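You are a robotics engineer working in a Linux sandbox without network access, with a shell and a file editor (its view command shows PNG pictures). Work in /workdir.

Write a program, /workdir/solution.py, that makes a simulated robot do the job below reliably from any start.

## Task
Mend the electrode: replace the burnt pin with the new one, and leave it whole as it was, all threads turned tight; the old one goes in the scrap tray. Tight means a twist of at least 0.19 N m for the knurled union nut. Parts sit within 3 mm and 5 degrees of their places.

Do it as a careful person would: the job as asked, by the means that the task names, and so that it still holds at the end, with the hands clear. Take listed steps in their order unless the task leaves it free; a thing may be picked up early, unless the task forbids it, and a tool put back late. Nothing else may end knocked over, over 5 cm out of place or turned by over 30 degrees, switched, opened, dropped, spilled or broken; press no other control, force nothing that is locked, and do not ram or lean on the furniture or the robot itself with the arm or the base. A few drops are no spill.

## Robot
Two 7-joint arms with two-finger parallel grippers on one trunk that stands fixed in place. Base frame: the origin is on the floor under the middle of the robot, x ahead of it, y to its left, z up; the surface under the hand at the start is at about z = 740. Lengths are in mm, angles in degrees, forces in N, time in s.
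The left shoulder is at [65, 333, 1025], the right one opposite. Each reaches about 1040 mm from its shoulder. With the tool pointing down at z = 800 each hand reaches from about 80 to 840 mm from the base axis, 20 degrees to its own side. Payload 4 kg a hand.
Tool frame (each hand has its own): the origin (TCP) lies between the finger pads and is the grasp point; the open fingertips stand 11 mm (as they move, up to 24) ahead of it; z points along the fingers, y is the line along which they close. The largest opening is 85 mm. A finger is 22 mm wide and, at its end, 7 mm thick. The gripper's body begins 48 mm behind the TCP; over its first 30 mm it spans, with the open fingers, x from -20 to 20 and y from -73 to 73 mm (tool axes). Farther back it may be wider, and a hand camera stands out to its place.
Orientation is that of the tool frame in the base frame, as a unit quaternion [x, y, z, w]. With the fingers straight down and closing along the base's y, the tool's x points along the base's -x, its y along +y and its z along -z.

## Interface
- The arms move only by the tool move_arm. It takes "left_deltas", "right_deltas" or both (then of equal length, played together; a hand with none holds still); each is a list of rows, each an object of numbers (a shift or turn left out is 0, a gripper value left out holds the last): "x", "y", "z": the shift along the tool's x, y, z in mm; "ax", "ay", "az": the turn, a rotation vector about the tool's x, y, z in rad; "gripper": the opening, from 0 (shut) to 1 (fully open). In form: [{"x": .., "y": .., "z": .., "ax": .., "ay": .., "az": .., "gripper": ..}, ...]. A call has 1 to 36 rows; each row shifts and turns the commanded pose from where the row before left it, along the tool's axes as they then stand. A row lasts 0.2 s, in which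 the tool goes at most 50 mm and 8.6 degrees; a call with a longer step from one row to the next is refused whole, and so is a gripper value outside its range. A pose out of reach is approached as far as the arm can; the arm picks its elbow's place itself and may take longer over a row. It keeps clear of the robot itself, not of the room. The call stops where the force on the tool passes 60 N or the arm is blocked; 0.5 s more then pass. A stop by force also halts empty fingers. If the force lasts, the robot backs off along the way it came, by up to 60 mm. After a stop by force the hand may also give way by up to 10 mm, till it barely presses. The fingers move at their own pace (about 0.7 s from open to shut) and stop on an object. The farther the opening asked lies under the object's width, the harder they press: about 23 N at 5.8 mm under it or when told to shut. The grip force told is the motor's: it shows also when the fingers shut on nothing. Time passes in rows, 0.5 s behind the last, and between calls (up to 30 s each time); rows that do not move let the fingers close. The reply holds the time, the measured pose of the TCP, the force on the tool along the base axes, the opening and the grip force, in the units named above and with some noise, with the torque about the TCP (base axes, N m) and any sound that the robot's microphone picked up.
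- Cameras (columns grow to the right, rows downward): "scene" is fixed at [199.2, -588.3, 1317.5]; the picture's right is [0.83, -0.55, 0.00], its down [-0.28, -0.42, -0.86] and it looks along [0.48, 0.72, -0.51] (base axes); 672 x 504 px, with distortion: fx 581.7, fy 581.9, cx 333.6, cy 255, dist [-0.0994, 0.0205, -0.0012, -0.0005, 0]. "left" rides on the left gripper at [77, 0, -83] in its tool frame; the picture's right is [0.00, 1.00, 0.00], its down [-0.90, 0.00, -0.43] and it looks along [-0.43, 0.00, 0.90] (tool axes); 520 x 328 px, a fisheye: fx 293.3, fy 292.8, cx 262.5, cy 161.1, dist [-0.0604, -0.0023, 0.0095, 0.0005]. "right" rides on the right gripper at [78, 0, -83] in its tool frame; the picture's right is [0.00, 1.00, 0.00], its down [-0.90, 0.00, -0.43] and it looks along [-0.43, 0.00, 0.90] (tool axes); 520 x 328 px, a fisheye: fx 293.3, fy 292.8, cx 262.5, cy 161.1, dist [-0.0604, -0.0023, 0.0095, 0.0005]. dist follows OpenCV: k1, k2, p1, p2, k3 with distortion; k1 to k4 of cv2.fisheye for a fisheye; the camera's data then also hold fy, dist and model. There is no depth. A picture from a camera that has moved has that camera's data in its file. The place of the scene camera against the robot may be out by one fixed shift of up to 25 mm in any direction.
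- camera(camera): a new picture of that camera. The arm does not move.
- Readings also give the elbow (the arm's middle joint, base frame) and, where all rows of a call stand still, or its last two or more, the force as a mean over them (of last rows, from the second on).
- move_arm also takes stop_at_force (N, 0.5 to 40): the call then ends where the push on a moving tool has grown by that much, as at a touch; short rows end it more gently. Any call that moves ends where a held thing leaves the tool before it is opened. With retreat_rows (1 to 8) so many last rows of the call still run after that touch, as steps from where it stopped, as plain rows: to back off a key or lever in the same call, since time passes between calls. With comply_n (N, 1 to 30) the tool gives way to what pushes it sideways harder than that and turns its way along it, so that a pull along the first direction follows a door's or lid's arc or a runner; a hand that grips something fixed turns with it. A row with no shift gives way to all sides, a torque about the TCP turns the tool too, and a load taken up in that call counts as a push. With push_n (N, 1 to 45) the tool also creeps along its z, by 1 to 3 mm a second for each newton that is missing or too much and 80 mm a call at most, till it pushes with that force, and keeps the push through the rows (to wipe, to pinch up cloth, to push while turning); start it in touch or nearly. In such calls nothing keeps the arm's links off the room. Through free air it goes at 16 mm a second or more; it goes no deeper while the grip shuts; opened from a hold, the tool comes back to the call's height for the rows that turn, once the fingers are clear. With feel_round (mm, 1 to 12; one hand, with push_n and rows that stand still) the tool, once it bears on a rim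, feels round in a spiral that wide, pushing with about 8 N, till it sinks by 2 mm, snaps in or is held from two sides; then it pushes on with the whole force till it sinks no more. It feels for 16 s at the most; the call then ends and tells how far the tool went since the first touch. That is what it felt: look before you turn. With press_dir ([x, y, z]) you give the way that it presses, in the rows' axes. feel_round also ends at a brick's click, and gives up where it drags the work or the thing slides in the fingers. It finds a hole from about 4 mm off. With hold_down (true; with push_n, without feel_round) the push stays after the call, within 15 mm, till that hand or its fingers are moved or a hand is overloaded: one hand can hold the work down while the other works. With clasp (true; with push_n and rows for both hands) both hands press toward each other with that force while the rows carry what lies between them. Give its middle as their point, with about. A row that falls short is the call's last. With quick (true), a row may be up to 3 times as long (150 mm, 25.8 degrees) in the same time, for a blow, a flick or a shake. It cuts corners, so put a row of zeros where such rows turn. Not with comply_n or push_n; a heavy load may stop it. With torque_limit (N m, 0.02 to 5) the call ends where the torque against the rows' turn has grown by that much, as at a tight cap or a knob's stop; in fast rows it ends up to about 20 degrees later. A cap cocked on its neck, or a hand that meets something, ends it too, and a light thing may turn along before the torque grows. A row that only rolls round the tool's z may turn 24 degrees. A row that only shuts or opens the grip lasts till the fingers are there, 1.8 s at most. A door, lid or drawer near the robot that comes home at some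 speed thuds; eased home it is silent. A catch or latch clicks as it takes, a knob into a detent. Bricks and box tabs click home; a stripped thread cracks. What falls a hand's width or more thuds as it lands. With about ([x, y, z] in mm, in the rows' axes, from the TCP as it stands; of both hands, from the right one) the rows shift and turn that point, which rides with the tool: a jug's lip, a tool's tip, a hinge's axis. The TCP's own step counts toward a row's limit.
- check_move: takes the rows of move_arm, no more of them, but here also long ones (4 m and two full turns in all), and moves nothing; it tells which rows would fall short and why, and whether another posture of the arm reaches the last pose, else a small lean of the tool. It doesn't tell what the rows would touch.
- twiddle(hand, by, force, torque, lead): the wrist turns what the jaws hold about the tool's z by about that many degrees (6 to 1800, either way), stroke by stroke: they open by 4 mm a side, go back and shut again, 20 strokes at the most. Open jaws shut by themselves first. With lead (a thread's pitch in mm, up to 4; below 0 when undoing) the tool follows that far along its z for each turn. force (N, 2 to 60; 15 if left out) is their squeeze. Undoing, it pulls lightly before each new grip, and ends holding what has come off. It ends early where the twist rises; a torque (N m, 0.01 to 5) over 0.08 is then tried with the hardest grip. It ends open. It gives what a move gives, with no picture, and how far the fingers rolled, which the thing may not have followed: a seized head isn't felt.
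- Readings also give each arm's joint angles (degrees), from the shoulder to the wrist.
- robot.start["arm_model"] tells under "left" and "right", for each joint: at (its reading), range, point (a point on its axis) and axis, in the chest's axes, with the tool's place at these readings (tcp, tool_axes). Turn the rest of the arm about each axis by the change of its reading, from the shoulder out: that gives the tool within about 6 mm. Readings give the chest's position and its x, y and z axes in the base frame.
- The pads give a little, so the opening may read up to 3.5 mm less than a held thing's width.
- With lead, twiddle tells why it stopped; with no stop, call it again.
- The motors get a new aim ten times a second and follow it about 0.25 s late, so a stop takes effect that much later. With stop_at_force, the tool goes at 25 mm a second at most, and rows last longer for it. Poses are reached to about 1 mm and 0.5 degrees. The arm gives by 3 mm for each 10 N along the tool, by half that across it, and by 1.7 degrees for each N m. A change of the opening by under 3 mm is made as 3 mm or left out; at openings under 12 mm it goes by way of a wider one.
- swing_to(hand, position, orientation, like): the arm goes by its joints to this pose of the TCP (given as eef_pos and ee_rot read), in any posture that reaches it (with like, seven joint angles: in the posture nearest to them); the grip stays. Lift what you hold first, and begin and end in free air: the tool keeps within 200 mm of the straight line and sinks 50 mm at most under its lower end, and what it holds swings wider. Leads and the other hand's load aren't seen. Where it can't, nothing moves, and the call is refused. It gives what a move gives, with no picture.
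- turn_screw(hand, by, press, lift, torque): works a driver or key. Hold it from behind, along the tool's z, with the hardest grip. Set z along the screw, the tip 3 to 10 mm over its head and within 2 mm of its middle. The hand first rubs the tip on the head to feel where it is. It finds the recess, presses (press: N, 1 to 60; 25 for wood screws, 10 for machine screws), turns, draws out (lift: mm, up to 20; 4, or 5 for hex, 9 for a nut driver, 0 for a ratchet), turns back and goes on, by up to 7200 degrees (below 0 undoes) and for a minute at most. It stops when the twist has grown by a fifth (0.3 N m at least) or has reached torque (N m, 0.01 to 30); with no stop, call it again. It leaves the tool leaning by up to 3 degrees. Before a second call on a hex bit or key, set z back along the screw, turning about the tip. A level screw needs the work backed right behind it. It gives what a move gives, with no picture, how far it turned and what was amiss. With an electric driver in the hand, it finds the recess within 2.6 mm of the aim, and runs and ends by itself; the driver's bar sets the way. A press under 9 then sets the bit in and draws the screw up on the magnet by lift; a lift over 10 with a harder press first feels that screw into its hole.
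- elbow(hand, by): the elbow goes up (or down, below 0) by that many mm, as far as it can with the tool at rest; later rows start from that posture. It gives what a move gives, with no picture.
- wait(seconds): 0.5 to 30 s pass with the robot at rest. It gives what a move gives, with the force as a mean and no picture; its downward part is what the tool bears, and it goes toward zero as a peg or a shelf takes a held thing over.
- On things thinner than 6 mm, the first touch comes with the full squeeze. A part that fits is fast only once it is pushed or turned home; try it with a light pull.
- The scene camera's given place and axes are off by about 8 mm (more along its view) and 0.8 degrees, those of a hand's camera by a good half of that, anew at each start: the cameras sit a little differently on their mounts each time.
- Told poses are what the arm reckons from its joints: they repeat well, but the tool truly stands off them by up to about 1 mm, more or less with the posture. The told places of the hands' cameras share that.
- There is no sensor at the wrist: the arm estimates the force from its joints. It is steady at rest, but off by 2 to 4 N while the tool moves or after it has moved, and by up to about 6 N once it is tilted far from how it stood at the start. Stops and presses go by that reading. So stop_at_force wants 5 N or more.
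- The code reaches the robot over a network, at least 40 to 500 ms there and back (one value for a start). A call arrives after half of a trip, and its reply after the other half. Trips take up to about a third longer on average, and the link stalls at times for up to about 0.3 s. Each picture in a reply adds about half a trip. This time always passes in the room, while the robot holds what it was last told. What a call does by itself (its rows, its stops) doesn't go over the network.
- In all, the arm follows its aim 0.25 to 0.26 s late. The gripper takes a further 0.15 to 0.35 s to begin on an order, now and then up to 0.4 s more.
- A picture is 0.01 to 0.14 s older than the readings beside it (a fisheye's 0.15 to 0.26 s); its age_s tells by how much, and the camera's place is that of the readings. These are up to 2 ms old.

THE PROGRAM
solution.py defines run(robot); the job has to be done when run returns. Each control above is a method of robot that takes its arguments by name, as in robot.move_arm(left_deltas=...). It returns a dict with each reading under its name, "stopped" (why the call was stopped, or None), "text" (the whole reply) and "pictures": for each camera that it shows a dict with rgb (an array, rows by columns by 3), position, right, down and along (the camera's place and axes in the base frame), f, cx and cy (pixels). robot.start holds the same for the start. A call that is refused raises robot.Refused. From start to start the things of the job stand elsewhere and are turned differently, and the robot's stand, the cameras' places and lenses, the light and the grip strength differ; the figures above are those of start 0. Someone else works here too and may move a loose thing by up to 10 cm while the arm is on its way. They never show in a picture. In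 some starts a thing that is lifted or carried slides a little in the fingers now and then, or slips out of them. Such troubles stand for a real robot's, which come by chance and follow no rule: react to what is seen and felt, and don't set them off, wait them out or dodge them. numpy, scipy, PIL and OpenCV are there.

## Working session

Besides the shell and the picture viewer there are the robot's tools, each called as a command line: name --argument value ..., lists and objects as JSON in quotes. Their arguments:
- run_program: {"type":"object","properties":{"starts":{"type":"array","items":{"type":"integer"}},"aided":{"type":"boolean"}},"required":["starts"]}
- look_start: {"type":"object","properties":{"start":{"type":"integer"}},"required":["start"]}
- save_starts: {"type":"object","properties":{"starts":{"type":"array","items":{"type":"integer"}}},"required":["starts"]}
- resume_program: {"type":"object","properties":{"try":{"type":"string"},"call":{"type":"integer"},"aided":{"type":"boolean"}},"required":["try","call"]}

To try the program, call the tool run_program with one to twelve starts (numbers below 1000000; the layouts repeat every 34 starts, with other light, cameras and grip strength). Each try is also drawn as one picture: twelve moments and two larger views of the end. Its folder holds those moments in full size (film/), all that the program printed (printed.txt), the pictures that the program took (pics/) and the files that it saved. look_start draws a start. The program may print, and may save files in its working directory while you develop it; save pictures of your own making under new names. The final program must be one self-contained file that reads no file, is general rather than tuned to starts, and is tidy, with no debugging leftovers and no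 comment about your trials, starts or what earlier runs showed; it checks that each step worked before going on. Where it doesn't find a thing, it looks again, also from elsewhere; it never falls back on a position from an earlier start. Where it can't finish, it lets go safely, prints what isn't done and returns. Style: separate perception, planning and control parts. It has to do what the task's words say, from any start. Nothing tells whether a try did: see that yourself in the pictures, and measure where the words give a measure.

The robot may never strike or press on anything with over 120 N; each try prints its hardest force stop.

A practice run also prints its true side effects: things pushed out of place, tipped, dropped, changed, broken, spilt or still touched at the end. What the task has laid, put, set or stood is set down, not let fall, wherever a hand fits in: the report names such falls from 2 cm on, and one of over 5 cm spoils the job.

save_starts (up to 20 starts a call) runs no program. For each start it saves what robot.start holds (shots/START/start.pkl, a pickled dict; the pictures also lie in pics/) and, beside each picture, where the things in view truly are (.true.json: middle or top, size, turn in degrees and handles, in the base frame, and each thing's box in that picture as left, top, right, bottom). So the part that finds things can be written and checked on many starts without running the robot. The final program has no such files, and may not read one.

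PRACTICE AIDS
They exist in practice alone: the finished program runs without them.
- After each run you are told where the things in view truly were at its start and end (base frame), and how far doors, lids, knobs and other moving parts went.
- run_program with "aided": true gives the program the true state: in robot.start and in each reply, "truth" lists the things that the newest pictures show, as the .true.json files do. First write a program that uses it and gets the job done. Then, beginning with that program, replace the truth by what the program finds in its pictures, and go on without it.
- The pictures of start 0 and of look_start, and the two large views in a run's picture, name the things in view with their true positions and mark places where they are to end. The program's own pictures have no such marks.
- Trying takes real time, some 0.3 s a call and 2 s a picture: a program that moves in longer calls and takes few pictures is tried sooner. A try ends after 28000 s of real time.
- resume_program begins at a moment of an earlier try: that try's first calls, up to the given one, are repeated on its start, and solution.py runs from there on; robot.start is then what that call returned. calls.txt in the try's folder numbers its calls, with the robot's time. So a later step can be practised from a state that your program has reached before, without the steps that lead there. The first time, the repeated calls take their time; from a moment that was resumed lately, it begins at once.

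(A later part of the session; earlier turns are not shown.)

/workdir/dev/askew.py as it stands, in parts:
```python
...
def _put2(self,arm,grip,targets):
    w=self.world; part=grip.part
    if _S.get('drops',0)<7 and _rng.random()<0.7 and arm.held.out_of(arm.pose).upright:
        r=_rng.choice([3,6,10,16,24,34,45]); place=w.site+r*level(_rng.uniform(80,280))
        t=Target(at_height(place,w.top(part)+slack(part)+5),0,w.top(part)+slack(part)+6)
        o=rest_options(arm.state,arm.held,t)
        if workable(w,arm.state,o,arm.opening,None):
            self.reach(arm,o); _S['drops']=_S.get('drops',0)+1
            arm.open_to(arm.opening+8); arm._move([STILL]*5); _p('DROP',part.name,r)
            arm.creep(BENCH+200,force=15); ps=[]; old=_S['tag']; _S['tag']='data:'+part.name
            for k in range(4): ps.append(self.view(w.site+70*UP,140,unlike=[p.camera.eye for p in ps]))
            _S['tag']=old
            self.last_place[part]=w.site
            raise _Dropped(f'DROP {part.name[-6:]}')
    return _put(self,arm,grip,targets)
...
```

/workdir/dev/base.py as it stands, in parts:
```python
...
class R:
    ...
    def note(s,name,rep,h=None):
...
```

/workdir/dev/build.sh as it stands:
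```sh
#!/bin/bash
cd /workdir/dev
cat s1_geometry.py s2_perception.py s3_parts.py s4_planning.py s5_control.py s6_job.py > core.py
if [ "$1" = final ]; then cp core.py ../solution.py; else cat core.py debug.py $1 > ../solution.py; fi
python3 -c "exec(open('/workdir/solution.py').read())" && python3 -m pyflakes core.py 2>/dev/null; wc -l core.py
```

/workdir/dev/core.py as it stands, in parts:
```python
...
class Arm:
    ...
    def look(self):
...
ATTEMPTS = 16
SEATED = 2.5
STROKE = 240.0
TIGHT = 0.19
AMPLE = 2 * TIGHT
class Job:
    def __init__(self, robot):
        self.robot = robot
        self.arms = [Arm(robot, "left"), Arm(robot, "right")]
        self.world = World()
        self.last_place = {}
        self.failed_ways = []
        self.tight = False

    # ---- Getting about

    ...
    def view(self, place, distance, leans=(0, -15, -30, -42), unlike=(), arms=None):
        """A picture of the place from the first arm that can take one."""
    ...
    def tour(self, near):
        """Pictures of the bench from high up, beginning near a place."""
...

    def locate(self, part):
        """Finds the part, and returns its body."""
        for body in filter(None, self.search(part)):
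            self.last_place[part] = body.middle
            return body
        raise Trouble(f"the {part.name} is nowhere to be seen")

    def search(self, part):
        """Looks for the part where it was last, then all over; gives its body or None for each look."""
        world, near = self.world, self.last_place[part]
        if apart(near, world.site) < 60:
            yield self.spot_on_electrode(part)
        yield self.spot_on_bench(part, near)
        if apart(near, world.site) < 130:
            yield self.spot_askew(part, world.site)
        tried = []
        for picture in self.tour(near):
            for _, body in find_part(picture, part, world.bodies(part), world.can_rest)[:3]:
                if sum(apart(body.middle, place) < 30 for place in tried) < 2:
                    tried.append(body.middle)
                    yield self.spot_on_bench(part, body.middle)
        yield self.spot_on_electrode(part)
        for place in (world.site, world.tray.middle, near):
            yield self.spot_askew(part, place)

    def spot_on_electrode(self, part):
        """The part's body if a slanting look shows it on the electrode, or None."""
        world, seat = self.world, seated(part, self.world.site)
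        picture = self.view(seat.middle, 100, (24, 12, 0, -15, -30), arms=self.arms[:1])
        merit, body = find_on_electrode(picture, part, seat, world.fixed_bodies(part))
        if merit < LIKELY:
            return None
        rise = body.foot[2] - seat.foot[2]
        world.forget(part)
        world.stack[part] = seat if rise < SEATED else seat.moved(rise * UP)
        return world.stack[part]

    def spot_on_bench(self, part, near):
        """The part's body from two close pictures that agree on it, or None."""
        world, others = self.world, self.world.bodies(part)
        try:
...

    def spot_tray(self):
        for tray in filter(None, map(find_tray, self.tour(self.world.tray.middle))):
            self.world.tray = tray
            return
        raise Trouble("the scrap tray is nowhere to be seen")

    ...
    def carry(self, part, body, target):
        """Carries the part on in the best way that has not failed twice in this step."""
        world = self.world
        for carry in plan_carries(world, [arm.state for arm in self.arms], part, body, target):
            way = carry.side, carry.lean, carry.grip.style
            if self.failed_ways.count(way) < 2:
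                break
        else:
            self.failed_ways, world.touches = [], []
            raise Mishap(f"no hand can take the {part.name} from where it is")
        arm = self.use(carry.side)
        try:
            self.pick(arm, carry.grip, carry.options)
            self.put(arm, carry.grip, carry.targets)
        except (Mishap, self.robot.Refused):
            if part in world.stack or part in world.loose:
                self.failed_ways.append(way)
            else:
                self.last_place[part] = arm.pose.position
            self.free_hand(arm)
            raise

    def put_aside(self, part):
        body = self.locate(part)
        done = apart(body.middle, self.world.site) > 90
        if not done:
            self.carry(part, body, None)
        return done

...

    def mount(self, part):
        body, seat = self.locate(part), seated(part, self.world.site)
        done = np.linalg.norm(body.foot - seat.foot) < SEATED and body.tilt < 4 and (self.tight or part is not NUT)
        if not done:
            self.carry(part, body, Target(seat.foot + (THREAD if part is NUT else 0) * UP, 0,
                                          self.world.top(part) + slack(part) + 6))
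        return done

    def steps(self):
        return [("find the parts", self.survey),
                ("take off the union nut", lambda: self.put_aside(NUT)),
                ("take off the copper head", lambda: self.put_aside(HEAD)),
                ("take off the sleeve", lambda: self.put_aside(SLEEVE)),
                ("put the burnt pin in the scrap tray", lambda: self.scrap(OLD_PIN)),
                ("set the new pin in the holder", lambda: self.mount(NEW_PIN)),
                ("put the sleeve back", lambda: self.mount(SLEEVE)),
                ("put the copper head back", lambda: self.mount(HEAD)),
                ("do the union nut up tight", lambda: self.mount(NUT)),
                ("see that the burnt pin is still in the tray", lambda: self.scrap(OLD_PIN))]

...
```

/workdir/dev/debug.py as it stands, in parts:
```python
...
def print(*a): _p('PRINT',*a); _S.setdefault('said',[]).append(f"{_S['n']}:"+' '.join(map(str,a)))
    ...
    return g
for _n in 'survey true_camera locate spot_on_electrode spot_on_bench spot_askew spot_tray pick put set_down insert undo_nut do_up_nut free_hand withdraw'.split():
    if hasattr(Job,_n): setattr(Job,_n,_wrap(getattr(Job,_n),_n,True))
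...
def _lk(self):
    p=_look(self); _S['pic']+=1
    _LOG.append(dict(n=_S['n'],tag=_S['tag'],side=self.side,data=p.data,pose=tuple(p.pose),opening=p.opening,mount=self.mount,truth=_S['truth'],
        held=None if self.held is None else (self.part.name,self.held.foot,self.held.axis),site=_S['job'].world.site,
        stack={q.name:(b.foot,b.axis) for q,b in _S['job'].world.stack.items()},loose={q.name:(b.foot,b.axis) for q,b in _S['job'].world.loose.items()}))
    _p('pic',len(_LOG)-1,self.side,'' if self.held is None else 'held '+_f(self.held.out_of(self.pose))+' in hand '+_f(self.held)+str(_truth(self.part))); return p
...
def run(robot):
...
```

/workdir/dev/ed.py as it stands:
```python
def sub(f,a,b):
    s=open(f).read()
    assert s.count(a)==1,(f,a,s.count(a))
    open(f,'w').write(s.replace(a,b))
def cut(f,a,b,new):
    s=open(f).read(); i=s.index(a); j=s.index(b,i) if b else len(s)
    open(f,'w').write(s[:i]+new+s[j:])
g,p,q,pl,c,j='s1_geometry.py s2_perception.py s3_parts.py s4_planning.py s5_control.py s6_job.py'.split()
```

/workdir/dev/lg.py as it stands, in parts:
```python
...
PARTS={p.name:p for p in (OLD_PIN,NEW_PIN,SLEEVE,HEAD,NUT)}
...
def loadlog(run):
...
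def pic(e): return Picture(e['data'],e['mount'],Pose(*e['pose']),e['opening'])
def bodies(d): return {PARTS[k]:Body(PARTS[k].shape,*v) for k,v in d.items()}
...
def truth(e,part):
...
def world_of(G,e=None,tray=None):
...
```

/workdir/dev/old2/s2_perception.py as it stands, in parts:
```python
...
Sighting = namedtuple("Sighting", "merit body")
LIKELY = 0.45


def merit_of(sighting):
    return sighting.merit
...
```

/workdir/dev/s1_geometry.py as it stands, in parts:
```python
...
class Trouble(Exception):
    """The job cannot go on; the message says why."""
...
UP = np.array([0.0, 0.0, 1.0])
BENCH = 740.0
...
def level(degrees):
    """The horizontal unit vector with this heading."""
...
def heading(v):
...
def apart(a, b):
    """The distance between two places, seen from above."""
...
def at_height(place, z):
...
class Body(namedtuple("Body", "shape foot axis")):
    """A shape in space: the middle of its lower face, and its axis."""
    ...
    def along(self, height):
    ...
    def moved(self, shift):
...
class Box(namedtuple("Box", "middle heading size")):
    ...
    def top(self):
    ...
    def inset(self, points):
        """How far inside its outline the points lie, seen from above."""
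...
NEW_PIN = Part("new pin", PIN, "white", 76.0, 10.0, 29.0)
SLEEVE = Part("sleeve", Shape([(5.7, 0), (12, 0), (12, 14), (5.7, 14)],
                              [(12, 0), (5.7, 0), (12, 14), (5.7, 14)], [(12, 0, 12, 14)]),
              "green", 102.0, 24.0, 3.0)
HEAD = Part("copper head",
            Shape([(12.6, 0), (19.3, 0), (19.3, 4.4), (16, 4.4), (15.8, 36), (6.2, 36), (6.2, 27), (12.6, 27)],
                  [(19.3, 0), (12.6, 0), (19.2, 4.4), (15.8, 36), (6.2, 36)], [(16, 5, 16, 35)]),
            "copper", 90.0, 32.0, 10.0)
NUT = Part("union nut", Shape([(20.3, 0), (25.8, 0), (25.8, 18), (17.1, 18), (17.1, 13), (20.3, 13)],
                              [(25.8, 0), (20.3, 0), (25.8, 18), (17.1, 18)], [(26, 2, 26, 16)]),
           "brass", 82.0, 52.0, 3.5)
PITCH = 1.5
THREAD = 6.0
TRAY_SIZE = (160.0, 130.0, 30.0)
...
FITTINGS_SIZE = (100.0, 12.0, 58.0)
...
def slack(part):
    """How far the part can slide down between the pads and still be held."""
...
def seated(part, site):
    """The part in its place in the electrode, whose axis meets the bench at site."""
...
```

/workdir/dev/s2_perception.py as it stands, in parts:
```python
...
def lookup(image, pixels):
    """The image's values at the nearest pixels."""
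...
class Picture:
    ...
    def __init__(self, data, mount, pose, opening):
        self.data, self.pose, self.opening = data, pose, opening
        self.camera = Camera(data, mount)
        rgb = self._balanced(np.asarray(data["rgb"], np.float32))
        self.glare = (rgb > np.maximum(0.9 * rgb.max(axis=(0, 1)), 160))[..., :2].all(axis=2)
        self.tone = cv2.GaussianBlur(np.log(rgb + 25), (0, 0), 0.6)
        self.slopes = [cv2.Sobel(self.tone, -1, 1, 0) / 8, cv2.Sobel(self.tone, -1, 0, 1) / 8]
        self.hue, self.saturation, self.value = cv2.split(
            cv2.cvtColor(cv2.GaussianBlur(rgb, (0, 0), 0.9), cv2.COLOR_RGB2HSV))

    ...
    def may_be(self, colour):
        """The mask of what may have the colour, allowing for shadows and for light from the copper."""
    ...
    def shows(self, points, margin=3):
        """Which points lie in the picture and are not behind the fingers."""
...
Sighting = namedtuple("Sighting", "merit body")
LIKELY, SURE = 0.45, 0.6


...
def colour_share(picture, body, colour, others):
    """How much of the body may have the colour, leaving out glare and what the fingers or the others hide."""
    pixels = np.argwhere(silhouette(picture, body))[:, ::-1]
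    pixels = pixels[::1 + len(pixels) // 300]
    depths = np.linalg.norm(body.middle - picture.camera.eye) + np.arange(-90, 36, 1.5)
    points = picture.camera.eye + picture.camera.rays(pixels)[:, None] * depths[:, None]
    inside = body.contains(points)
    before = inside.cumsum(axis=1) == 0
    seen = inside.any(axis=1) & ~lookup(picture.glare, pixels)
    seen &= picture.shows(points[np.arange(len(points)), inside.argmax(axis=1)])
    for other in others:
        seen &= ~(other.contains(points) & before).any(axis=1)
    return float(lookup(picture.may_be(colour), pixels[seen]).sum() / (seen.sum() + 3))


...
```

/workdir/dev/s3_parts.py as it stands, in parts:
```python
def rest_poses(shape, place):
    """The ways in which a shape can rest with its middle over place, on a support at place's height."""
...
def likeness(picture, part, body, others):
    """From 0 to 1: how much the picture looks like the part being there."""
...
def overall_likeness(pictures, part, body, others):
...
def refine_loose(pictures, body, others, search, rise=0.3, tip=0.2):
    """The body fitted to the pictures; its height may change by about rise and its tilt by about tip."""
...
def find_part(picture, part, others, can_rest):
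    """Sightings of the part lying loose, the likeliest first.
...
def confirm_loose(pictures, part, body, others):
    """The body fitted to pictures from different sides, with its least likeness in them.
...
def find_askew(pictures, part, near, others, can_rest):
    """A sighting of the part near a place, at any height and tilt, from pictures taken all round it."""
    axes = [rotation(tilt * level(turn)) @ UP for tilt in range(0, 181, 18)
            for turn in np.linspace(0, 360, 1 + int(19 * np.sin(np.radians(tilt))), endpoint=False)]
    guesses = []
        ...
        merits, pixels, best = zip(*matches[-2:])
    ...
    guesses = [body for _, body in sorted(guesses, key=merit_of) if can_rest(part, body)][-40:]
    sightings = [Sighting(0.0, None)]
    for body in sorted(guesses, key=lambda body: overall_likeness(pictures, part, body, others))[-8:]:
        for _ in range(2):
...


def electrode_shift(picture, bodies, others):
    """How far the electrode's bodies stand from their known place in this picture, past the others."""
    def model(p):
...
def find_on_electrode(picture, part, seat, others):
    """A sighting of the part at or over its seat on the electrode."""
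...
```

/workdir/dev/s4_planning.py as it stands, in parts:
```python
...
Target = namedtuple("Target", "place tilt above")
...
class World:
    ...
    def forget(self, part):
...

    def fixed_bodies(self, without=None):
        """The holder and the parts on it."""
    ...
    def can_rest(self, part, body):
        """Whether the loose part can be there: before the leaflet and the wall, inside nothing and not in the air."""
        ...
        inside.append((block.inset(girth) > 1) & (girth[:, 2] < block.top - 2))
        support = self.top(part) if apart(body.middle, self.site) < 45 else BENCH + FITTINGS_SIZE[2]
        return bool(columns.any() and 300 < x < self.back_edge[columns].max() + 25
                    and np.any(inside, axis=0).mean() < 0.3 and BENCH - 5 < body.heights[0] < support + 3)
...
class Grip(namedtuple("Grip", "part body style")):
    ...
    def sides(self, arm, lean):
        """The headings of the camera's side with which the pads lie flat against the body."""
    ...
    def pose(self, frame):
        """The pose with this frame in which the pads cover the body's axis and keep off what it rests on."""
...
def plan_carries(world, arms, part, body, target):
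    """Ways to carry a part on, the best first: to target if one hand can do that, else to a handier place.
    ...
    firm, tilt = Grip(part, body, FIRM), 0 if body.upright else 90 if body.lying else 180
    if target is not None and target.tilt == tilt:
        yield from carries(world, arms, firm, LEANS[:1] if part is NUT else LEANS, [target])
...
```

View /workdir/pics/a.png

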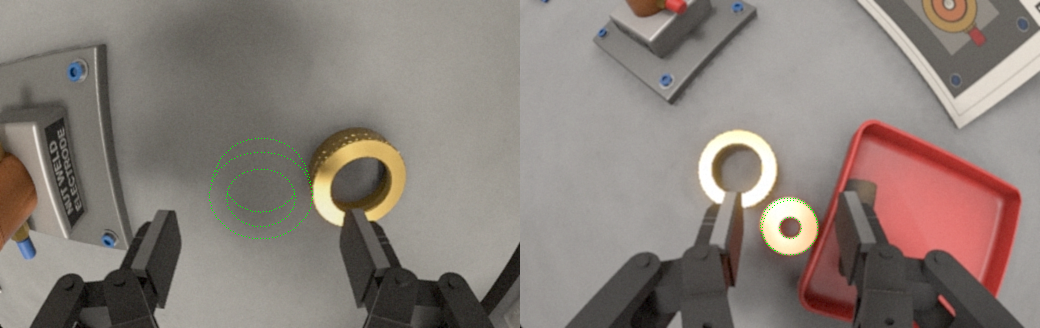

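```bash
cd /workdir/dev; cat > /tmp/e.py <<'EOF'
from ed import *
sub(p,'''    """How much of the body may have the colour, leaving out glare and what the fingers or the others hide."""''','''    """How much of the body may have the colour, leaving out what the fingers or the others hide.

    Glare hides the colour too, but speaks a little for a metal."""''')
sub(p,"    seen = inside.any(axis=1) & ~lookup(picture.glare, pixels)\n    seen &= picture.shows(points[np.arange(len(points)), inside.argmax(axis=1)])\n",
"    seen = inside.any(axis=1) & picture.shows(points[np.arange(len(points)), inside.argmax(axis=1)])\n")
sub(p,"    return float(lookup(picture.may_be(colour), pixels[seen]).sum() / (seen.sum() + 3))\n",
'''    glare, fits = lookup(picture.glare, pixels[seen]), lookup(picture.may_be(colour), pixels[seen])
    weights = np.where(glare, 0.3 if colour in ("copper", "brass") else 0.0, 1.0)
    return float(weights @ (fits | glare) / (weights.sum() + 3))
''')
sub(p,"        self.glare = (rgb > np.maximum(0.9 * rgb.max(axis=(0, 1)), 160))[..., :2].all(axis=2)\n",
"        self.glare = rgb[..., 0] > max(0.9 * rgb[..., 0].max(), 160)\n")
cut(q,"    sightings = [Sighting(0.0, None)]\n    for body in sorted(guesses, key=lambda body","def electrode_shift(",'''    found = sorted(guesses, key=lambda body: overall_likeness(pictures, part, body, others))[-8:]
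    for _ in range(2):
        found = [refine_loose(pictures, body, others, search=0, rise=5, tip=12) for body in found]
    sightings = [Sighting(overall_likeness(pictures, part, body, others), body) for body in found if can_rest(part, body)]
    if not sightings:
        return Sighting(0.0, None)
    merit, body = max(sightings, key=merit_of)
    squared = [pose.moved(body.middle - pose.middle) for pose in rest_poses(part.shape, BENCH * UP)]
    square = max(squared, key=lambda pose: abs(pose.axis @ body.axis) if part is SLEEVE else pose.axis @ body.axis)
    square = confirm_loose(pictures, part, square, others).body
    return Sighting(merit, square if overall_likeness(pictures, part, square, others) > merit - 0.04 else body)


''')
sub(pl,'''        support = self.top(part) if apart(body.middle, self.site) < 45 else BENCH + FITTINGS_SIZE[2]
''','''        supports = [BENCH + 18] + [box.top for box in self.fixture + [self.tray] if box.inset(body.middle) > -20]
        support = self.top(part) if apart(body.middle, self.site) < 45 else max(supports)
''')
sub(pl,'''    def fixed_bodies(self''','''    def note(self, part, body):
        """Keeps where the part was seen, on the electrode's axis or loose, and returns its body as kept."""
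        self.forget(part)
        if part is SLEEVE and body.axis @ (UP - 0.3 * level(heading(body.middle))) < 0:
            body = Body(body.shape, body.along(body.shape.height), -body.axis)
        if apart(body.middle, self.site) < SEATED and body.tilt < 3:
            seat = seated(part, self.site)
            rise = body.foot[2] - seat.foot[2]
            self.stack[part] = body = seat if rise < SEATED else seat.moved(rise * UP)
        else:
            self.loose[part] = body
        return body

    def fixed_bodies(self''')
sub(j,"SEATED = 2.5\n","")
sub(g,"PITCH = 1.5\n","SEATED = 2.5\nPITCH = 1.5\n")
cut(j,"    def locate(self","    def spot_tray",'''    def locate(self, part):
        """Finds the part and returns its body: the first sure sighting, or else the likeliest of all."""
        best = Sighting(LIKELY, None)
        for sighting in self.search(part):
            best = max(best, sighting, key=merit_of)
            if best.merit > SURE:
                break
        if best.body is None:
            raise Trouble(f"the {part.name} is nowhere to be seen")
        self.last_place[part] = best.body.middle
        return self.world.note(part, best.body)

    def search(self, part):
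        """Sightings of the part from looks where it was last, and then all over the bench."""
        world, near = self.world, self.last_place[part]
        perch = seated(part, world.site).middle + 12 * UP
        if apart(near, world.site) < 60:
            yield self.spot_on_electrode(part)
        yield from self.spot_on_bench(part, near)
        if apart(near, world.site) < 60:
            yield self.spot_askew(part, perch)
        tried = []
        for picture in self.tour(near):
            for _, body in find_part(picture, part, world.bodies(part), world.can_rest)[:3]:
                if sum(apart(body.middle, place) < 30 for place in tried) < 2:
                    tried.append(body.middle)
                    yield from self.spot_on_bench(part, body.middle)
        yield self.spot_on_electrode(part)
        for place in (perch, world.tray.middle + 20 * UP, at_height(near, BENCH + 20)):
            yield self.spot_askew(part, place)

    def spot_on_electrode(self, part):
        """A sighting of the part at or over its seat, from a slanting look."""
        seat = seated(part, self.world.site)
        picture = self.view(seat.middle, 100, (24, 12, 0, -15, -30), arms=self.arms[:1])
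        return find_on_electrode(picture, part, seat, self.world.fixed_bodies(part))

    def spot_on_bench(self, part, near):
        """Sightings of the part loose near a place, each from two close pictures, or more where these leave doubt."""
        world, others = self.world, self.world.bodies(part)
        try:
            first = self.view(at_height(near, BENCH + 20), 150)
            for _, guess in find_part(first, part, others, world.can_rest)[:2]:
                second = self.view(guess.middle, 120, unlike=[first.camera.eye])
                merit, body = confirm_loose([first, second], part, guess, others)
                if world.can_rest(part, body):
                    yield Sighting(merit, body)
                if merit > LIKELY / 2:
                    yield self.spot_askew(part, body.middle)
        except Mishap as mishap:
            print(f"Looking elsewhere, because {mishap}.")

    def spot_askew(self, part, near):
        """A sighting of the part perched or leaning near a place, from three sides."""
        pictures = []
        for _ in range(3):
            pictures.append(self.view(near, 120, unlike=[picture.camera.eye for picture in pictures]))
        return find_askew(pictures, part, near, self.world.bodies(part), self.world.can_rest)

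''')
sub(j,'''        world = self.world
        for carry in plan_carries(''','''        world = self.world
        if world.tray.inset(body.middle) > -50:
            self.spot_tray()
        for carry in plan_carries(''')
sub(j,'''        done = np.linalg.norm(body.foot - seat.foot) < SEATED and body.tilt < 4 and (self.tight or part is not NUT)
''','''        done = part in self.world.stack and body.foot[2] < seat.foot[2] + SEATED and (self.tight or part is not NUT)
''')
sub('debug.py',"spot_on_electrode spot_on_bench spot_askew","spot_askew")
sub('debug.py',"""tag=_S['tag'],side""","""tag=_S['tag'],side""")
EOF
PYTHONPATH=. python3 /tmp/e.py; ./build.sh askew.py
cat > reg.py <<'EOF'
# regression: re-run find_on_electrode / hover likeness / find_part on logged pictures
from lg import *
import sys,collections
from multiprocessing import Pool
def job(run):
    G=loadlog(run); out=[]
    for i,e in enumerate(G['pics']):
        tag,_,name=e['tag'].partition(':')
        if not name or e['site'] is None: continue
        part=PARTS[name]; t=truth(e,part)
        if t is None: continue
        w=world_of(G,e); w.site=e['site']; p=pic(e)
        if tag=='spot_on_electrode':
            m,b=find_on_electrode(p,part,seated(part,w.site),w.fixed_bodies(part))
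            out.append(('el',name,bool(np.linalg.norm(b.middle-t['centre'])<4.5 and t['tilt']%180<5),round(m,2),run[:3]+run[9:],i))
        if tag=='pick' and part in w.loose:
            o=w.bodies(part); b=refine_loose([p],w.loose[part],o,search=4)
            out.append(('hover',name,bool(np.linalg.norm(b.middle-t['centre'])<4.5),round(likeness(p,part,b,o),2),run[:3]+run[9:],i))
        if tag=='spot_on_bench' and i%3==0 and p.shows(np.array(t['centre'])) and t['centre'][2]<780:
            s=find_part(p,part,w.bodies(part),w.can_rest)
            out.append(('bench',name,bool(s and np.linalg.norm(s[0].body.middle-t['centre'])<7),round(s[0].merit,2) if s else 0,run[:3]+run[9:],i))
    return out
runs=[d.split('/')[-1] for r in sys.argv[1:] for d in sorted(glob.glob(f'/workdir/runs/{r}_*'))]
R=collections.defaultdict(list)
with Pool(2) as P:
    for out in P.imap(job,runs):
        for o in out: R[o[:3]].append(o[3:])
for k in sorted(R):
    v=sorted(R[k]); print(k,len(v),np.percentile([x[0] for x in v],[0,5,50,100]).round(2),v[:3] if k[2] else v[::-1][:5])
EOF
OMP_NUM_THREADS=1 python3 reg.py 014 015;  OMP_NUM_THREADS=1 python3 t18.py 015 | awk '$0 ~ /-> 0.[4-9]/'
```

```text
1766 core.py
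('bench', 'burnt pin', True) 18 [0.69 0.73 0.77 0.81] [(0.69, '01528', 42), (0.74, '01416', 51), (0.75, '01529', 63)]
('bench', 'copper head', False) 1 [0.62 0.62 0.62 0.62] [(0.62, '01532', 132)]
('bench', 'copper head', True) 35 [0.72 0.73 0.81 0.85] [(0.72, '01528', 96), (0.72, '01530', 33), (0.74, '01528', 99)]
('bench', 'new pin', True) 20 [0.6  0.64 0.68 0.79] [(0.6, '01528', 60), (0.64, '01528', 48), (0.64, '01532', 60)]
('bench', 'sleeve', True) 32 [0.69 0.71 0.76 0.8 ] [(0.69, '01527', 96), (0.7, '01527', 108), (0.71, '01527', 54)]
('bench', 'union nut', True) 36 [0.71 0.83 0.86 0.88] [(0.71, '01525', 18), (0.83, '01412', 54), (0.83, '01416', 15)]
('el', 'burnt pin', False) 5 [0. 0. 0. 0.] [(0.0, '01532', 45), (0.0, '01530', 46), (0.0, '01529', 52), (0.0, '01529', 48), (0.0, '01528', 34)]
('el', 'burnt pin', True) 17 [0.75 0.76 0.78 0.79] [(0.75, '01532', 39), (0.76, '01416', 25), (0.76, '01420', 25)]
('el', 'copper head', False) 22 [0.07 0.07 0.48 0.55] [(0.55, '01525', 62), (0.51, '01525', 65), (0.5, '01529', 117), (0.49, '01525', 63), (0.49, '01525', 60)]
('el', 'copper head', True) 31 [0.74 0.76 0.79 0.85] [(0.74, '01423', 45), (0.75, '01412', 44), (0.77, '0143', 43)]
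('el', 'new pin', False) 11 [0.07 0.08 0.33 0.46] [(0.46, '01527', 41), (0.41, '01530', 108), (0.39, '01530', 100), (0.33, '01530', 112), (0.33, '01530', 103)]
('el', 'new pin', True) 16 [0.71 0.72 0.76 0.78] [(0.71, '01421', 35), (0.73, '01412', 34), (0.73, '01532', 110)]
('el', 'sleeve', False) 11 [0.   0.   0.   0.01] [(0.01, '01532', 34), (0.0, '01530', 155), (0.0, '01530', 131), (0.0, '01529', 97), (0.0, '01529', 85)]
('el', 'sleeve', True) 33 [0.72 0.74 0.78 0.8 ] [(0.72, '01419', 39), (0.74, '01412', 39), (0.74, '01421', 40)]
('el', 'union nut', False) 8 [0.   0.   0.02 0.1 ] [(0.1, '01531', 42), (0.07, '01531', 17), (0.05, '01533', 41), (0.04, '01533', 17), (0.0, '01532', 17)]
('el', 'union nut', True) 33 [0.77 0.79 0.82 0.84] [(0.77, '01528', 12), (0.78, '01530', 12), (0.79, '01525', 12)]
('hover', 'burnt pin', False) 1 [0.69 0.69 0.69 0.69] [(0.69, '01532', 51)]
('hover', 'burnt pin', True) 7 [0.68 0.71 0.8  0.82] [(0.68, '01528', 38), (0.77, '01532', 55), (0.8, '01530', 55)]
('hover', 'copper head', False) 1 [0.62 0.62 0.62 0.62] [(0.62, '01532', 144)]
('hover', 'copper head', True) 27 [0.78 0.79 0.84 0.87] [(0.78, '01528', 104), (0.79, '01528', 83), (0.79, '01528', 100)]
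('hover', 'new pin', False) 1 [0.44 0.44 0.44 0.44] [(0.44, '01532', 72)]
('hover', 'new pin', True) 26 [0.57 0.6  0.71 0.84] [(0.57, '01530', 120), (0.6, '01530', 67), (0.62, '01528', 70)]
('hover', 'sleeve', True) 37 [0.68 0.7  0.77 0.83] [(0.68, '01527', 82), (0.68, '01529', 89), (0.71, '01530', 126)]
('hover', 'union nut', False) 1 [0. 0. 0. 0.] [(0.0, '01529', 120)]
('hover', 'union nut', True) 31 [0.8  0.82 0.85 0.88] [(0.8, '01419', 50), (0.81, '01416', 47), (0.82, '0143', 46)]
25:13 on nut true [-109, 13, 9] 180 -> 0.85 [-107, 13, 9] 180 err 2 [0.84, 0.87, 0.85] 9s
25:21 r head true [-4, 5, 128] 22 -> 0.84 [-4, 5, 127] 22 err 1 [0.84, 0.84, 0.84] 7s
27:37 ew pin true [-6, 19, 104] 73 -> 0.75 [-5, 20, 104] 73 err 1 [0.76, 0.78, 0.73] 17s
27:45 sleeve true [-73, 21, 12] 90 -> 0.71 [-71, 22, 12] 90 err 1 [0.7, 0.7, 0.79] 7s
27:75 sleeve true [-58, -80, 12] 90 -> 0.77 [-56, -79, 12] 90 err 2 [0.76, 0.76, 0.78] 6s
28:51 ew pin true [-98, -53, 12] 90 -> 0.43 [19, 24, 35] 58 err 142 [0.36, 0.51, 0.44] 13s
28:63 ew pin true [-91, -31, 32] 0 -> 0.63 [-90, -31, 32] 0 err 1 [0.6, 0.7, 0.57] 14s
28:76 sleeve true [0, 1, 109] 180 -> 0.76 [0, 0, 110] 0 err 1 [0.77, 0.73, 0.73] 7s
28:84 r head true [-228, 114, 18] 96 -> 0.43 [0, 4, 97] 164 err 265 [0.7, 0.29, 0.29] 7s
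29:21 sleeve true [-71, -7, 7] 180 -> 0.73 [-70, -6, 7] 0 err 1 [0.64, 0.72, 0.74] 6s
29:113 r head true [-6, -3, 128] 22 -> 0.81 [-6, -3, 129] 22 err 1 [0.81, 0.84, 0.79] 8s
30:68 ew pin true [-4, -11, 122] 0 -> 0.71 [-4, -10, 122] 0 err 1 [0.67, 0.73, 0.72] 17s
31:13 on nut true [-3, 3, 120] 37 -> 0.84 [-3, 2, 118] 36 err 2 [0.83, 0.83, 0.86] 8s
32:30 sleeve true [-76, -76, 8] 0 -> 0.72 [-77, -76, 8] 0 err 2 [0.73, 0.69, 0.7] 7s
32:63 ew pin true [115, -62, 13] 90 -> 0.47 [-22, -1, 61] 90 err 158 [0.48, 0.49, 0.35] 17s
33:13 on nut true [-3, -1, 119] 37 -> 0.85 [-4, -1, 118] 38 err 1 [0.85, 0.84, 0.85] 9s
```

```bash
cd /workdir/dev; cat > /tmp/e.py <<'EOF'
from ed import *
sub(p,"LIKELY, SURE = 0.45, 0.6\n","LIKELY = 0.45\n")
sub(p,"LIKELY = 0.45\n",'''LIKELY = 0.45
# The merit that leaves no doubt about a part of each colour; white has faint edges on the grey bench.
SURE = {"white": 0.56, "dark": 0.63, "green": 0.63, "copper": 0.66, "brass": 0.66}
''')
sub(j,"best.merit > SURE:","best.merit > SURE[part.colour]:")
sub(pl,"if target is not None and target.tilt == tilt:","if target is not None and abs(target.tilt - body.tilt) < 3:")
cut(j,"    def mount(self, part):","    def steps(self)",'''    def mount(self, part):
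        world, beneath = self.world, BENEATH[part]
        body, seat = self.locate(part), seated(part, world.site)
        if part in world.stack and body.foot[2] < seat.foot[2] + SEATED and (self.tight or part is not NUT):
            self.checked = part
            return True
        if part in world.loose and apart(body.middle, world.site) < ASIDE:
            self.carry(part, body, None)
        elif part in world.loose and beneath not in (None, self.checked):
            self.mount(beneath)
        else:
            self.carry(part, body, Target(seat.foot + (THREAD if part is NUT else 0) * UP, 0,
                                          world.top(part) + slack(part) + 6))
        return False

''')
sub(j,"self.world.site) > 90\n","self.world.site) > ASIDE\n")
sub(j,"STROKE = 240.0\n","ASIDE = 75.0\nBENEATH = {NEW_PIN: None, SLEEVE: NEW_PIN, HEAD: SLEEVE, NUT: HEAD}\nSTROKE = 240.0\n")
sub(j,"        self.tight = False\n\n    # ---- Getting","        self.checked = None\n        self.tight = False\n\n    # ---- Getting")
sub(j,"                self.last_place[part] = arm.pose.position\n","                self.last_place[part], self.checked = arm.pose.position, None\n")
EOF
PYTHONPATH=. python3 /tmp/e.py; sed -i "s/for k in range(4): ps.append(self.view(w.site+70\*UP,140/for k in range(0): ps.append(self.view(w.site+70*UP,140/; s/r=_rng.choice(\[3,6,10,16,24,34,45\])/r=_rng.choice([2,3,4,6,10,16,24,34])/" askew.py; sed -i "s/_S.get('drops',0)<7 and _rng.random()<0.7/_S.get('drops',0)<5 and _rng.random()<0.45/" askew.py; ./build.sh askew.py
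```

```text
1778 core.py
```

run_program --starts '[25,27,28,29,30,31,32,33,2,4]' --aided true

```text
start 25: the program ran to its end; ended at 1110 s after 639 calls; force stops 0; side effects: none; picture: runs/016_start25/film.png
truly, at the start (base frame, mm): new pin middle [653.0, 138.0, 772.0], turned 157.0 degrees; copper head middle [640.0, 0.0, 848.0], turned -90.0 degrees; knurled union nut middle [640.0, 0.0, 831.0], turned -90.0 degrees; burnt pin middle [640.0, 0.0, 848.0], turned -90.0 degrees; tray top [689.0, -268.0, 744.0], turned -126.0 degrees; blue pad middle [620.0, 300.0, 744.0], turned -86.0 degrees; scrap tray middle [689.0, -268.0, 755.0], turned -126.0 degrees
truly, at the end (base frame, mm): new pin middle [640.0, 0.0, 848.0], turned 146.0 degrees; copper head middle [640.0, 0.0, 848.0], turned -157.0 degrees; knurled union nut middle [640.0, 0.0, 831.0], turned 178.0 degrees; burnt pin middle [693.0, -270.0, 776.0], turned -92.0 degrees; tray top [689.0, -268.0, 744.0], turned -126.0 degrees; blue pad middle [620.0, 300.0, 744.0], turned -86.0 degrees
ROP sleeve. 328:Trying again, because the copper head slipped out of the fingers. 358:Trying again, because DROP r head. 406:Trying again, because the left arm found no free way. 428:Trying again, because the left arm found no free way. 450:Trying again, because the left arm found no free way. 467:Trying again, because the left arm found no free way. 536:Trying again, because the union nut slipped out of the fingers.

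start 27: the program ran to its end; ended at 1507 s after 693 calls; force stops 0; side effects: none; picture: runs/016_start27/film.png
truly, at the start (base frame, mm): new pin middle [604.0, 208.0, 772.0], turned -19.0 degrees; copper head middle [640.0, 0.0, 848.0], turned -90.0 degrees; knurled union nut middle [640.0, 0.0, 831.0], turned -90.0 degrees; burnt pin middle [640.0, 0.0, 848.0], turned -90.0 degrees; tray top [550.0, -220.0, 744.0], turned -78.0 degrees; scrap tray middle [550.0, -220.0, 755.0], turned -78.0 degrees; blue pad middle [620.0, 300.0, 744.0], turned -86.0 degrees
truly, at the end (base frame, mm): new pin middle [640.0, 0.0, 848.0], turned -38.0 degrees; insulating sleeve middle [640.0, 0.0, 849.0], turned -97.0 degrees; copper head middle [640.0, 0.0, 848.0], turned -71.0 degrees; knurled union nut middle [640.0, 0.0, 831.0], turned -151.0 degrees; burnt pin middle [553.0, -221.0, 776.0], turned -79.0 degrees; tray top [549.0, -219.0, 744.0], turned -77.0 degrees; blue pad middle [620.0, 300.0, 744.0], turned -86.0 degrees; scrap tray middle [549.0, -219.0, 755.0], turned -77.0 degrees
ce to set the union nut down. 441:Trying again, because there is no place to set the union nut down. 466:Trying again, because there is no place to set the union nut down. 497:Trying again, because there is no place to set the union nut down. 522:Trying again, because there is no place to set the union nut down. 552:Trying again, because the union nut slipped out of the fingers. 582:Trying again, because DROP on nut.

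start 28: the program ran to its end; ended at 1144 s after 586 calls; force stops 0; side effects: none; picture: runs/016_start28/film.png
truly, at the start (base frame, mm): new pin middle [698.0, 199.0, 772.0], turned 126.0 degrees; copper head middle [690.0, 50.0, 848.0], turned -90.0 degrees; knurled union nut middle [690.0, 50.0, 831.0], turned -90.0 degrees; burnt pin middle [690.0, 50.0, 848.0], turned -90.0 degrees; tray top [609.0, -213.0, 744.0], turned -56.0 degrees; scrap tray middle [609.0, -213.0, 755.0], turned -56.0 degrees
truly, at the end (base frame, mm): new pin middle [690.0, 50.0, 848.0], turned 38.0 degrees; copper head middle [690.0, 50.0, 848.0], turned -100.0 degrees; knurled union nut middle [690.0, 50.0, 831.0], turned 179.0 degrees; burnt pin middle [606.0, -221.0, 776.0], turned -134.0 degrees; tray top [604.0, -219.0, 744.0], turned -55.0 degrees; blue pad middle [670.0, 350.0, 744.0], turned -86.0 degrees; scrap tray middle [604.0, -219.0, 755.0], turned -55.0 degrees
90:Trying again, because DROP on nut. 120:Trying again, because DROP on nut. 198:Trying again, because DROP nt pin. 217:Trying again, because DROP nt pin. 324:Trying again, because DROP ew pin. 390:Trying again, because the sleeve is no longer where it was.

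start 29: the program ran to its end; ended at 450 s after 272 calls; force stops 0; side effects: ne sleeve on the floor; picture: runs/016_start29/film.png
truly, at the start (base frame, mm): new pin middle [705.0, 3.0, 772.0], turned -165.0 degrees; copper head middle [640.0, 100.0, 848.0], turned -90.0 degrees; knurled union nut middle [640.0, 100.0, 831.0], turned -90.0 degrees; burnt pin middle [640.0, 100.0, 848.0], turned -90.0 degrees; tray top [555.0, -144.0, 744.0], turned -74.0 degrees; blue pad middle [620.0, 400.0, 744.0], turned -86.0 degrees
truly, at the end (base frame, mm): new pin middle [705.0, 3.0, 772.0], turned -165.0 degrees; insulating sleeve middle [-450.0, -2261.0, 12.0], turned -99.0 degrees; copper head middle [520.0, 229.0, 758.0], turned -82.0 degrees; knurled union nut middle [500.0, 89.0, 749.0], turned -135.0 degrees; burnt pin middle [640.0, 100.0, 848.0], turned -90.0 degrees; tray top [555.0, -144.0, 744.0], turned -74.0 degrees; blue pad middle [620.0, 400.0, 744.0], turned -86.0 degrees
134:Trying again, because DROP sleeve. 151:Trying again, because DROP sleeve. 267:Stopped, because the sleeve is nowhere to be seen. Not done: take off the sleeve; put the burnt pin in the scrap tray; set the new pin in the holder; put the sleeve back; put the copper head back; do the union nut up tight; see that the burnt pin is still in the tray.

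start 30: the program ran to its end; ended at 443 s after 250 calls; force stops 0; side effects: ne sleeve is still touched; picture: runs/016_start30/film.png
truly, at the start (base frame, mm): new pin middle [693.0, 166.0, 772.0], turned 176.0 degrees; copper head middle [640.0, 0.0, 848.0], turned -90.0 degrees; knurled union nut middle [640.0, 0.0, 831.0], turned -90.0 degrees; burnt pin middle [640.0, 0.0, 848.0], turned -90.0 degrees; tray top [649.0, -232.0, 744.0], turned -101.0 degrees; scrap tray middle [649.0, -232.0, 755.0], turned -101.0 degrees
truly, at the end (base frame, mm): new pin middle [693.0, 166.0, 772.0], turned 176.0 degrees; copper head middle [600.0, 149.0, 758.0], turned -79.0 degrees; knurled union nut middle [500.0, 10.0, 749.0], turned -111.0 degrees; burnt pin middle [640.0, 0.0, 848.0], turned -91.0 degrees; tray top [649.0, -232.0, 744.0], turned -101.0 degrees; blue pad middle [620.0, 300.0, 744.0], turned -86.0 degrees
134:Trying again, because DROP sleeve. 245:Stopped, because the sleeve is nowhere to be seen. Not done: take off the sleeve; put the burnt pin in the scrap tray; set the new pin in the holder; put the sleeve back; put the copper head back; do the union nut up tight; see that the burnt pin is still in the tray.

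start 31: the program ran to its end; ended at 1618 s after 961 calls; force stops 0; side effects: none; picture: runs/016_start31/film.png
truly, at the start (base frame, mm): new pin middle [589.0, 351.0, 772.0], turned 143.0 degrees; copper head middle [690.0, 50.0, 848.0], turned -90.0 degrees; knurled union nut middle [690.0, 50.0, 831.0], turned -90.0 degrees; burnt pin middle [690.0, 50.0, 848.0], turned -90.0 degrees; tray top [556.0, -191.0, 744.0], turned -104.0 degrees; scrap tray middle [556.0, -191.0, 755.0], turned -104.0 degrees
truly, at the end (base frame, mm): new pin middle [690.0, 50.0, 848.0], turned -124.0 degrees; copper head middle [690.0, 50.0, 848.0], turned -89.0 degrees; knurled union nut middle [690.0, 50.0, 831.0], turned -67.0 degrees; burnt pin middle [557.0, -192.0, 776.0], turned 140.0 degrees; tray top [556.0, -191.0, 744.0], turned -104.0 degrees; blue pad middle [670.0, 350.0, 744.0], turned -86.0 degrees; scrap tray middle [556.0, -191.0, 755.0], turned -104.0 degrees
136:Trying again, because DROP sleeve. 165:Trying again, because DROP nt pin. 191:Trying again, because the burnt pin slipped out of the fingers. 255:Trying again, because DROP ew pin. 303:Trying again, because DROP ew pin. 332:Trying again, because DROP ew pin. 524:Trying again, because the copper head slipped out of the fingers. 716:Trying again, because the new pin is no longer where it was.

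start 32: the program ran to its end; ended at 1319 s after 624 calls; force stops 0; side effects: none; picture: runs/016_start32/film.png
truly, at the start (base frame, mm): new pin middle [479.0, 275.0, 772.0], turned 160.0 degrees; copper head middle [640.0, 50.0, 848.0], turned -90.0 degrees; knurled union nut middle [640.0, 50.0, 831.0], turned -90.0 degrees; burnt pin middle [640.0, 50.0, 848.0], turned -90.0 degrees; tray top [595.0, -214.0, 744.0], turned -96.0 degrees; scrap tray middle [595.0, -214.0, 755.0], turned -96.0 degrees; blue pad middle [620.0, 350.0, 744.0], turned -86.0 degrees
truly, at the end (base frame, mm): new pin middle [640.0, 50.0, 848.0], turned -99.0 degrees; copper head middle [640.0, 50.0, 848.0], turned 16.0 degrees; knurled union nut middle [640.0, 50.0, 831.0], turned -133.0 degrees; burnt pin middle [594.0, -219.0, 756.0], turned 43.0 degrees; tray top [595.0, -214.0, 744.0], turned -96.0 degrees; blue pad middle [620.0, 350.0, 744.0], turned -86.0 degrees; scrap tray middle [595.0, -214.0, 755.0], turned -96.0 degrees
134:Trying again, because DROP sleeve. 166:Trying again, because DROP nt pin. 275:Trying again, because DROP ew pin. 373:Trying again, because DROP ew pin. 487:Trying again, because DROP r head.

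start 33: the program ran to its end; ended at 1018 s after 512 calls; force stops 0; side effects: none; picture: runs/016_start33/film.png
truly, at the start (base frame, mm): new pin middle [706.0, 22.0, 772.0], turned -76.0 degrees; copper head middle [640.0, -100.0, 848.0], turned -90.0 degrees; knurled union nut middle [640.0, -100.0, 831.0], turned -90.0 degrees; burnt pin middle [640.0, -100.0, 848.0], turned -90.0 degrees; tray top [658.0, -409.0, 744.0], turned -76.0 degrees; scrap tray middle [658.0, -409.0, 755.0], turned -76.0 degrees
truly, at the end (base frame, mm): new pin middle [640.0, -99.0, 848.0], turned -7.0 degrees; insulating sleeve middle [641.0, -99.0, 849.0], turned 130.0 degrees; copper head middle [640.0, -100.0, 848.0], turned -170.0 degrees; knurled union nut middle [640.0, -100.0, 831.0], turned -154.0 degrees; burnt pin middle [660.0, -410.0, 756.0], turned -98.0 degrees; tray top [658.0, -409.0, 744.0], turned -76.0 degrees; scrap tray middle [658.0, -409.0, 755.0], turned -76.0 degrees
112:Trying again, because DROP r head. 189:Trying again, because DROP nt pin. 243:Trying again, because DROP ew pin. 322:Trying again, because DROP sleeve. 358:Trying again, because DROP sleeve.

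start 2: the program ran to its end; ended at 893 s after 409 calls; force stops 0; side effects: none; picture: runs/016_start2/film.png
truly, at the start (base frame, mm): new pin middle [536.0, 236.0, 780.0], turned 106.0 degrees; copper head middle [690.0, 50.0, 848.0], turned -90.0 degrees; knurled union nut middle [690.0, 50.0, 831.0], turned -90.0 degrees; burnt pin middle [690.0, 50.0, 848.0], turned -90.0 degrees; tray top [612.0, -216.0, 744.0], turned -61.0 degrees; blue pad middle [577.0, 222.0, 744.0], turned -80.0 degrees; scrap tray middle [612.0, -216.0, 755.0], turned -61.0 degrees
truly, at the end (base frame, mm): new pin middle [690.0, 50.0, 848.0], turned 75.0 degrees; copper head middle [690.0, 50.0, 848.0], turned -95.0 degrees; knurled union nut middle [690.0, 50.0, 831.0], turned -170.0 degrees; burnt pin middle [615.0, -216.0, 776.0], turned -91.0 degrees; tray top [612.0, -216.0, 744.0], turned -61.0 degrees; blue pad middle [577.0, 222.0, 744.0], turned -80.0 degrees; scrap tray middle [612.0, -216.0, 755.0], turned -61.0 degrees
90:Trying again, because DROP on nut. 248:Trying again, because DROP sleeve. 271:Trying again, because DROP r head.

start 4: the program ran to its end; ended at 1199 s after 631 calls; force stops 0; side effects: none; picture: runs/016_start4/film.png
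truly, at the start (base frame, mm): new pin middle [642.0, 310.0, 772.0], turned 16.0 degrees; copper head middle [640.0, -100.0, 848.0], turned -90.0 degrees; knurled union nut middle [640.0, -100.0, 831.0], turned -90.0 degrees; burnt pin middle [640.0, -100.0, 848.0], turned -90.0 degrees; tray top [585.0, -300.0, 744.0], turned -64.0 degrees; scrap tray middle [585.0, -300.0, 755.0], turned -64.0 degrees; blue pad middle [620.0, 200.0, 744.0], turned -86.0 degrees
truly, at the end (base frame, mm): new pin middle [640.0, -100.0, 848.0], turned -26.0 degrees; insulating sleeve middle [640.0, -100.0, 849.0], turned 168.0 degrees; copper head middle [640.0, -100.0, 848.0], turned 72.0 degrees; knurled union nut middle [640.0, -100.0, 831.0], turned 134.0 degrees; burnt pin middle [588.0, -300.0, 776.0], turned -126.0 degrees; tray top [585.0, -300.0, 744.0], turned -63.0 degrees; scrap tray middle [585.0, -300.0, 755.0], turned -63.0 degrees
112:Trying again, because DROP r head. 159:Trying again, because DROP sleeve. 176:Trying again, because DROP sleeve. 252:Trying again, because DROP nt pin. 284:Trying again, because DROP nt pin. 355:Trying again, because the left arm did not get where it was sent.
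```

```bash
cd /workdir; ls; ls dev; ls -d /workdir/*/ ; wc -l dev/s*.py
```

```text
dev
pics
runs
shots
solution.py
start0
askew.py
base.py
build.sh
c9.pkl
cams006.pkl
core.py
data.py
debug.py
drop.py
drops.py
e1.py
e2.py
e3.py
e4.py
e5.py
e6.py
ed.py
geom.py
lg.py
mount006.pkl
mstat.py
old1
old2
p0.py
reg.py
res.py
s1_geometry.py
s2_perception.py
s3_parts.py
s4_planning.py
s5_control.py
s6_job.py
t1.py
t10.py
t11.py
t12.py
t13.py
t14.py
t15.py
t16.py
t17.py
t18.py
t2.py
t3.py
t4.py
t5.py
t6.py
t7.py
t8.py
t9.py
tr.sh
util.py
x1.py
/workdir/dev/
/workdir/pics/
/workdir/runs/
/workdir/shots/
/workdir/start0/
  264 dev/s1_geometry.py
  326 dev/s2_perception.py
  213 dev/s3_parts.py
  391 dev/s4_planning.py
  149 dev/s5_control.py
  435 dev/s6_job.py
 1778 total
```

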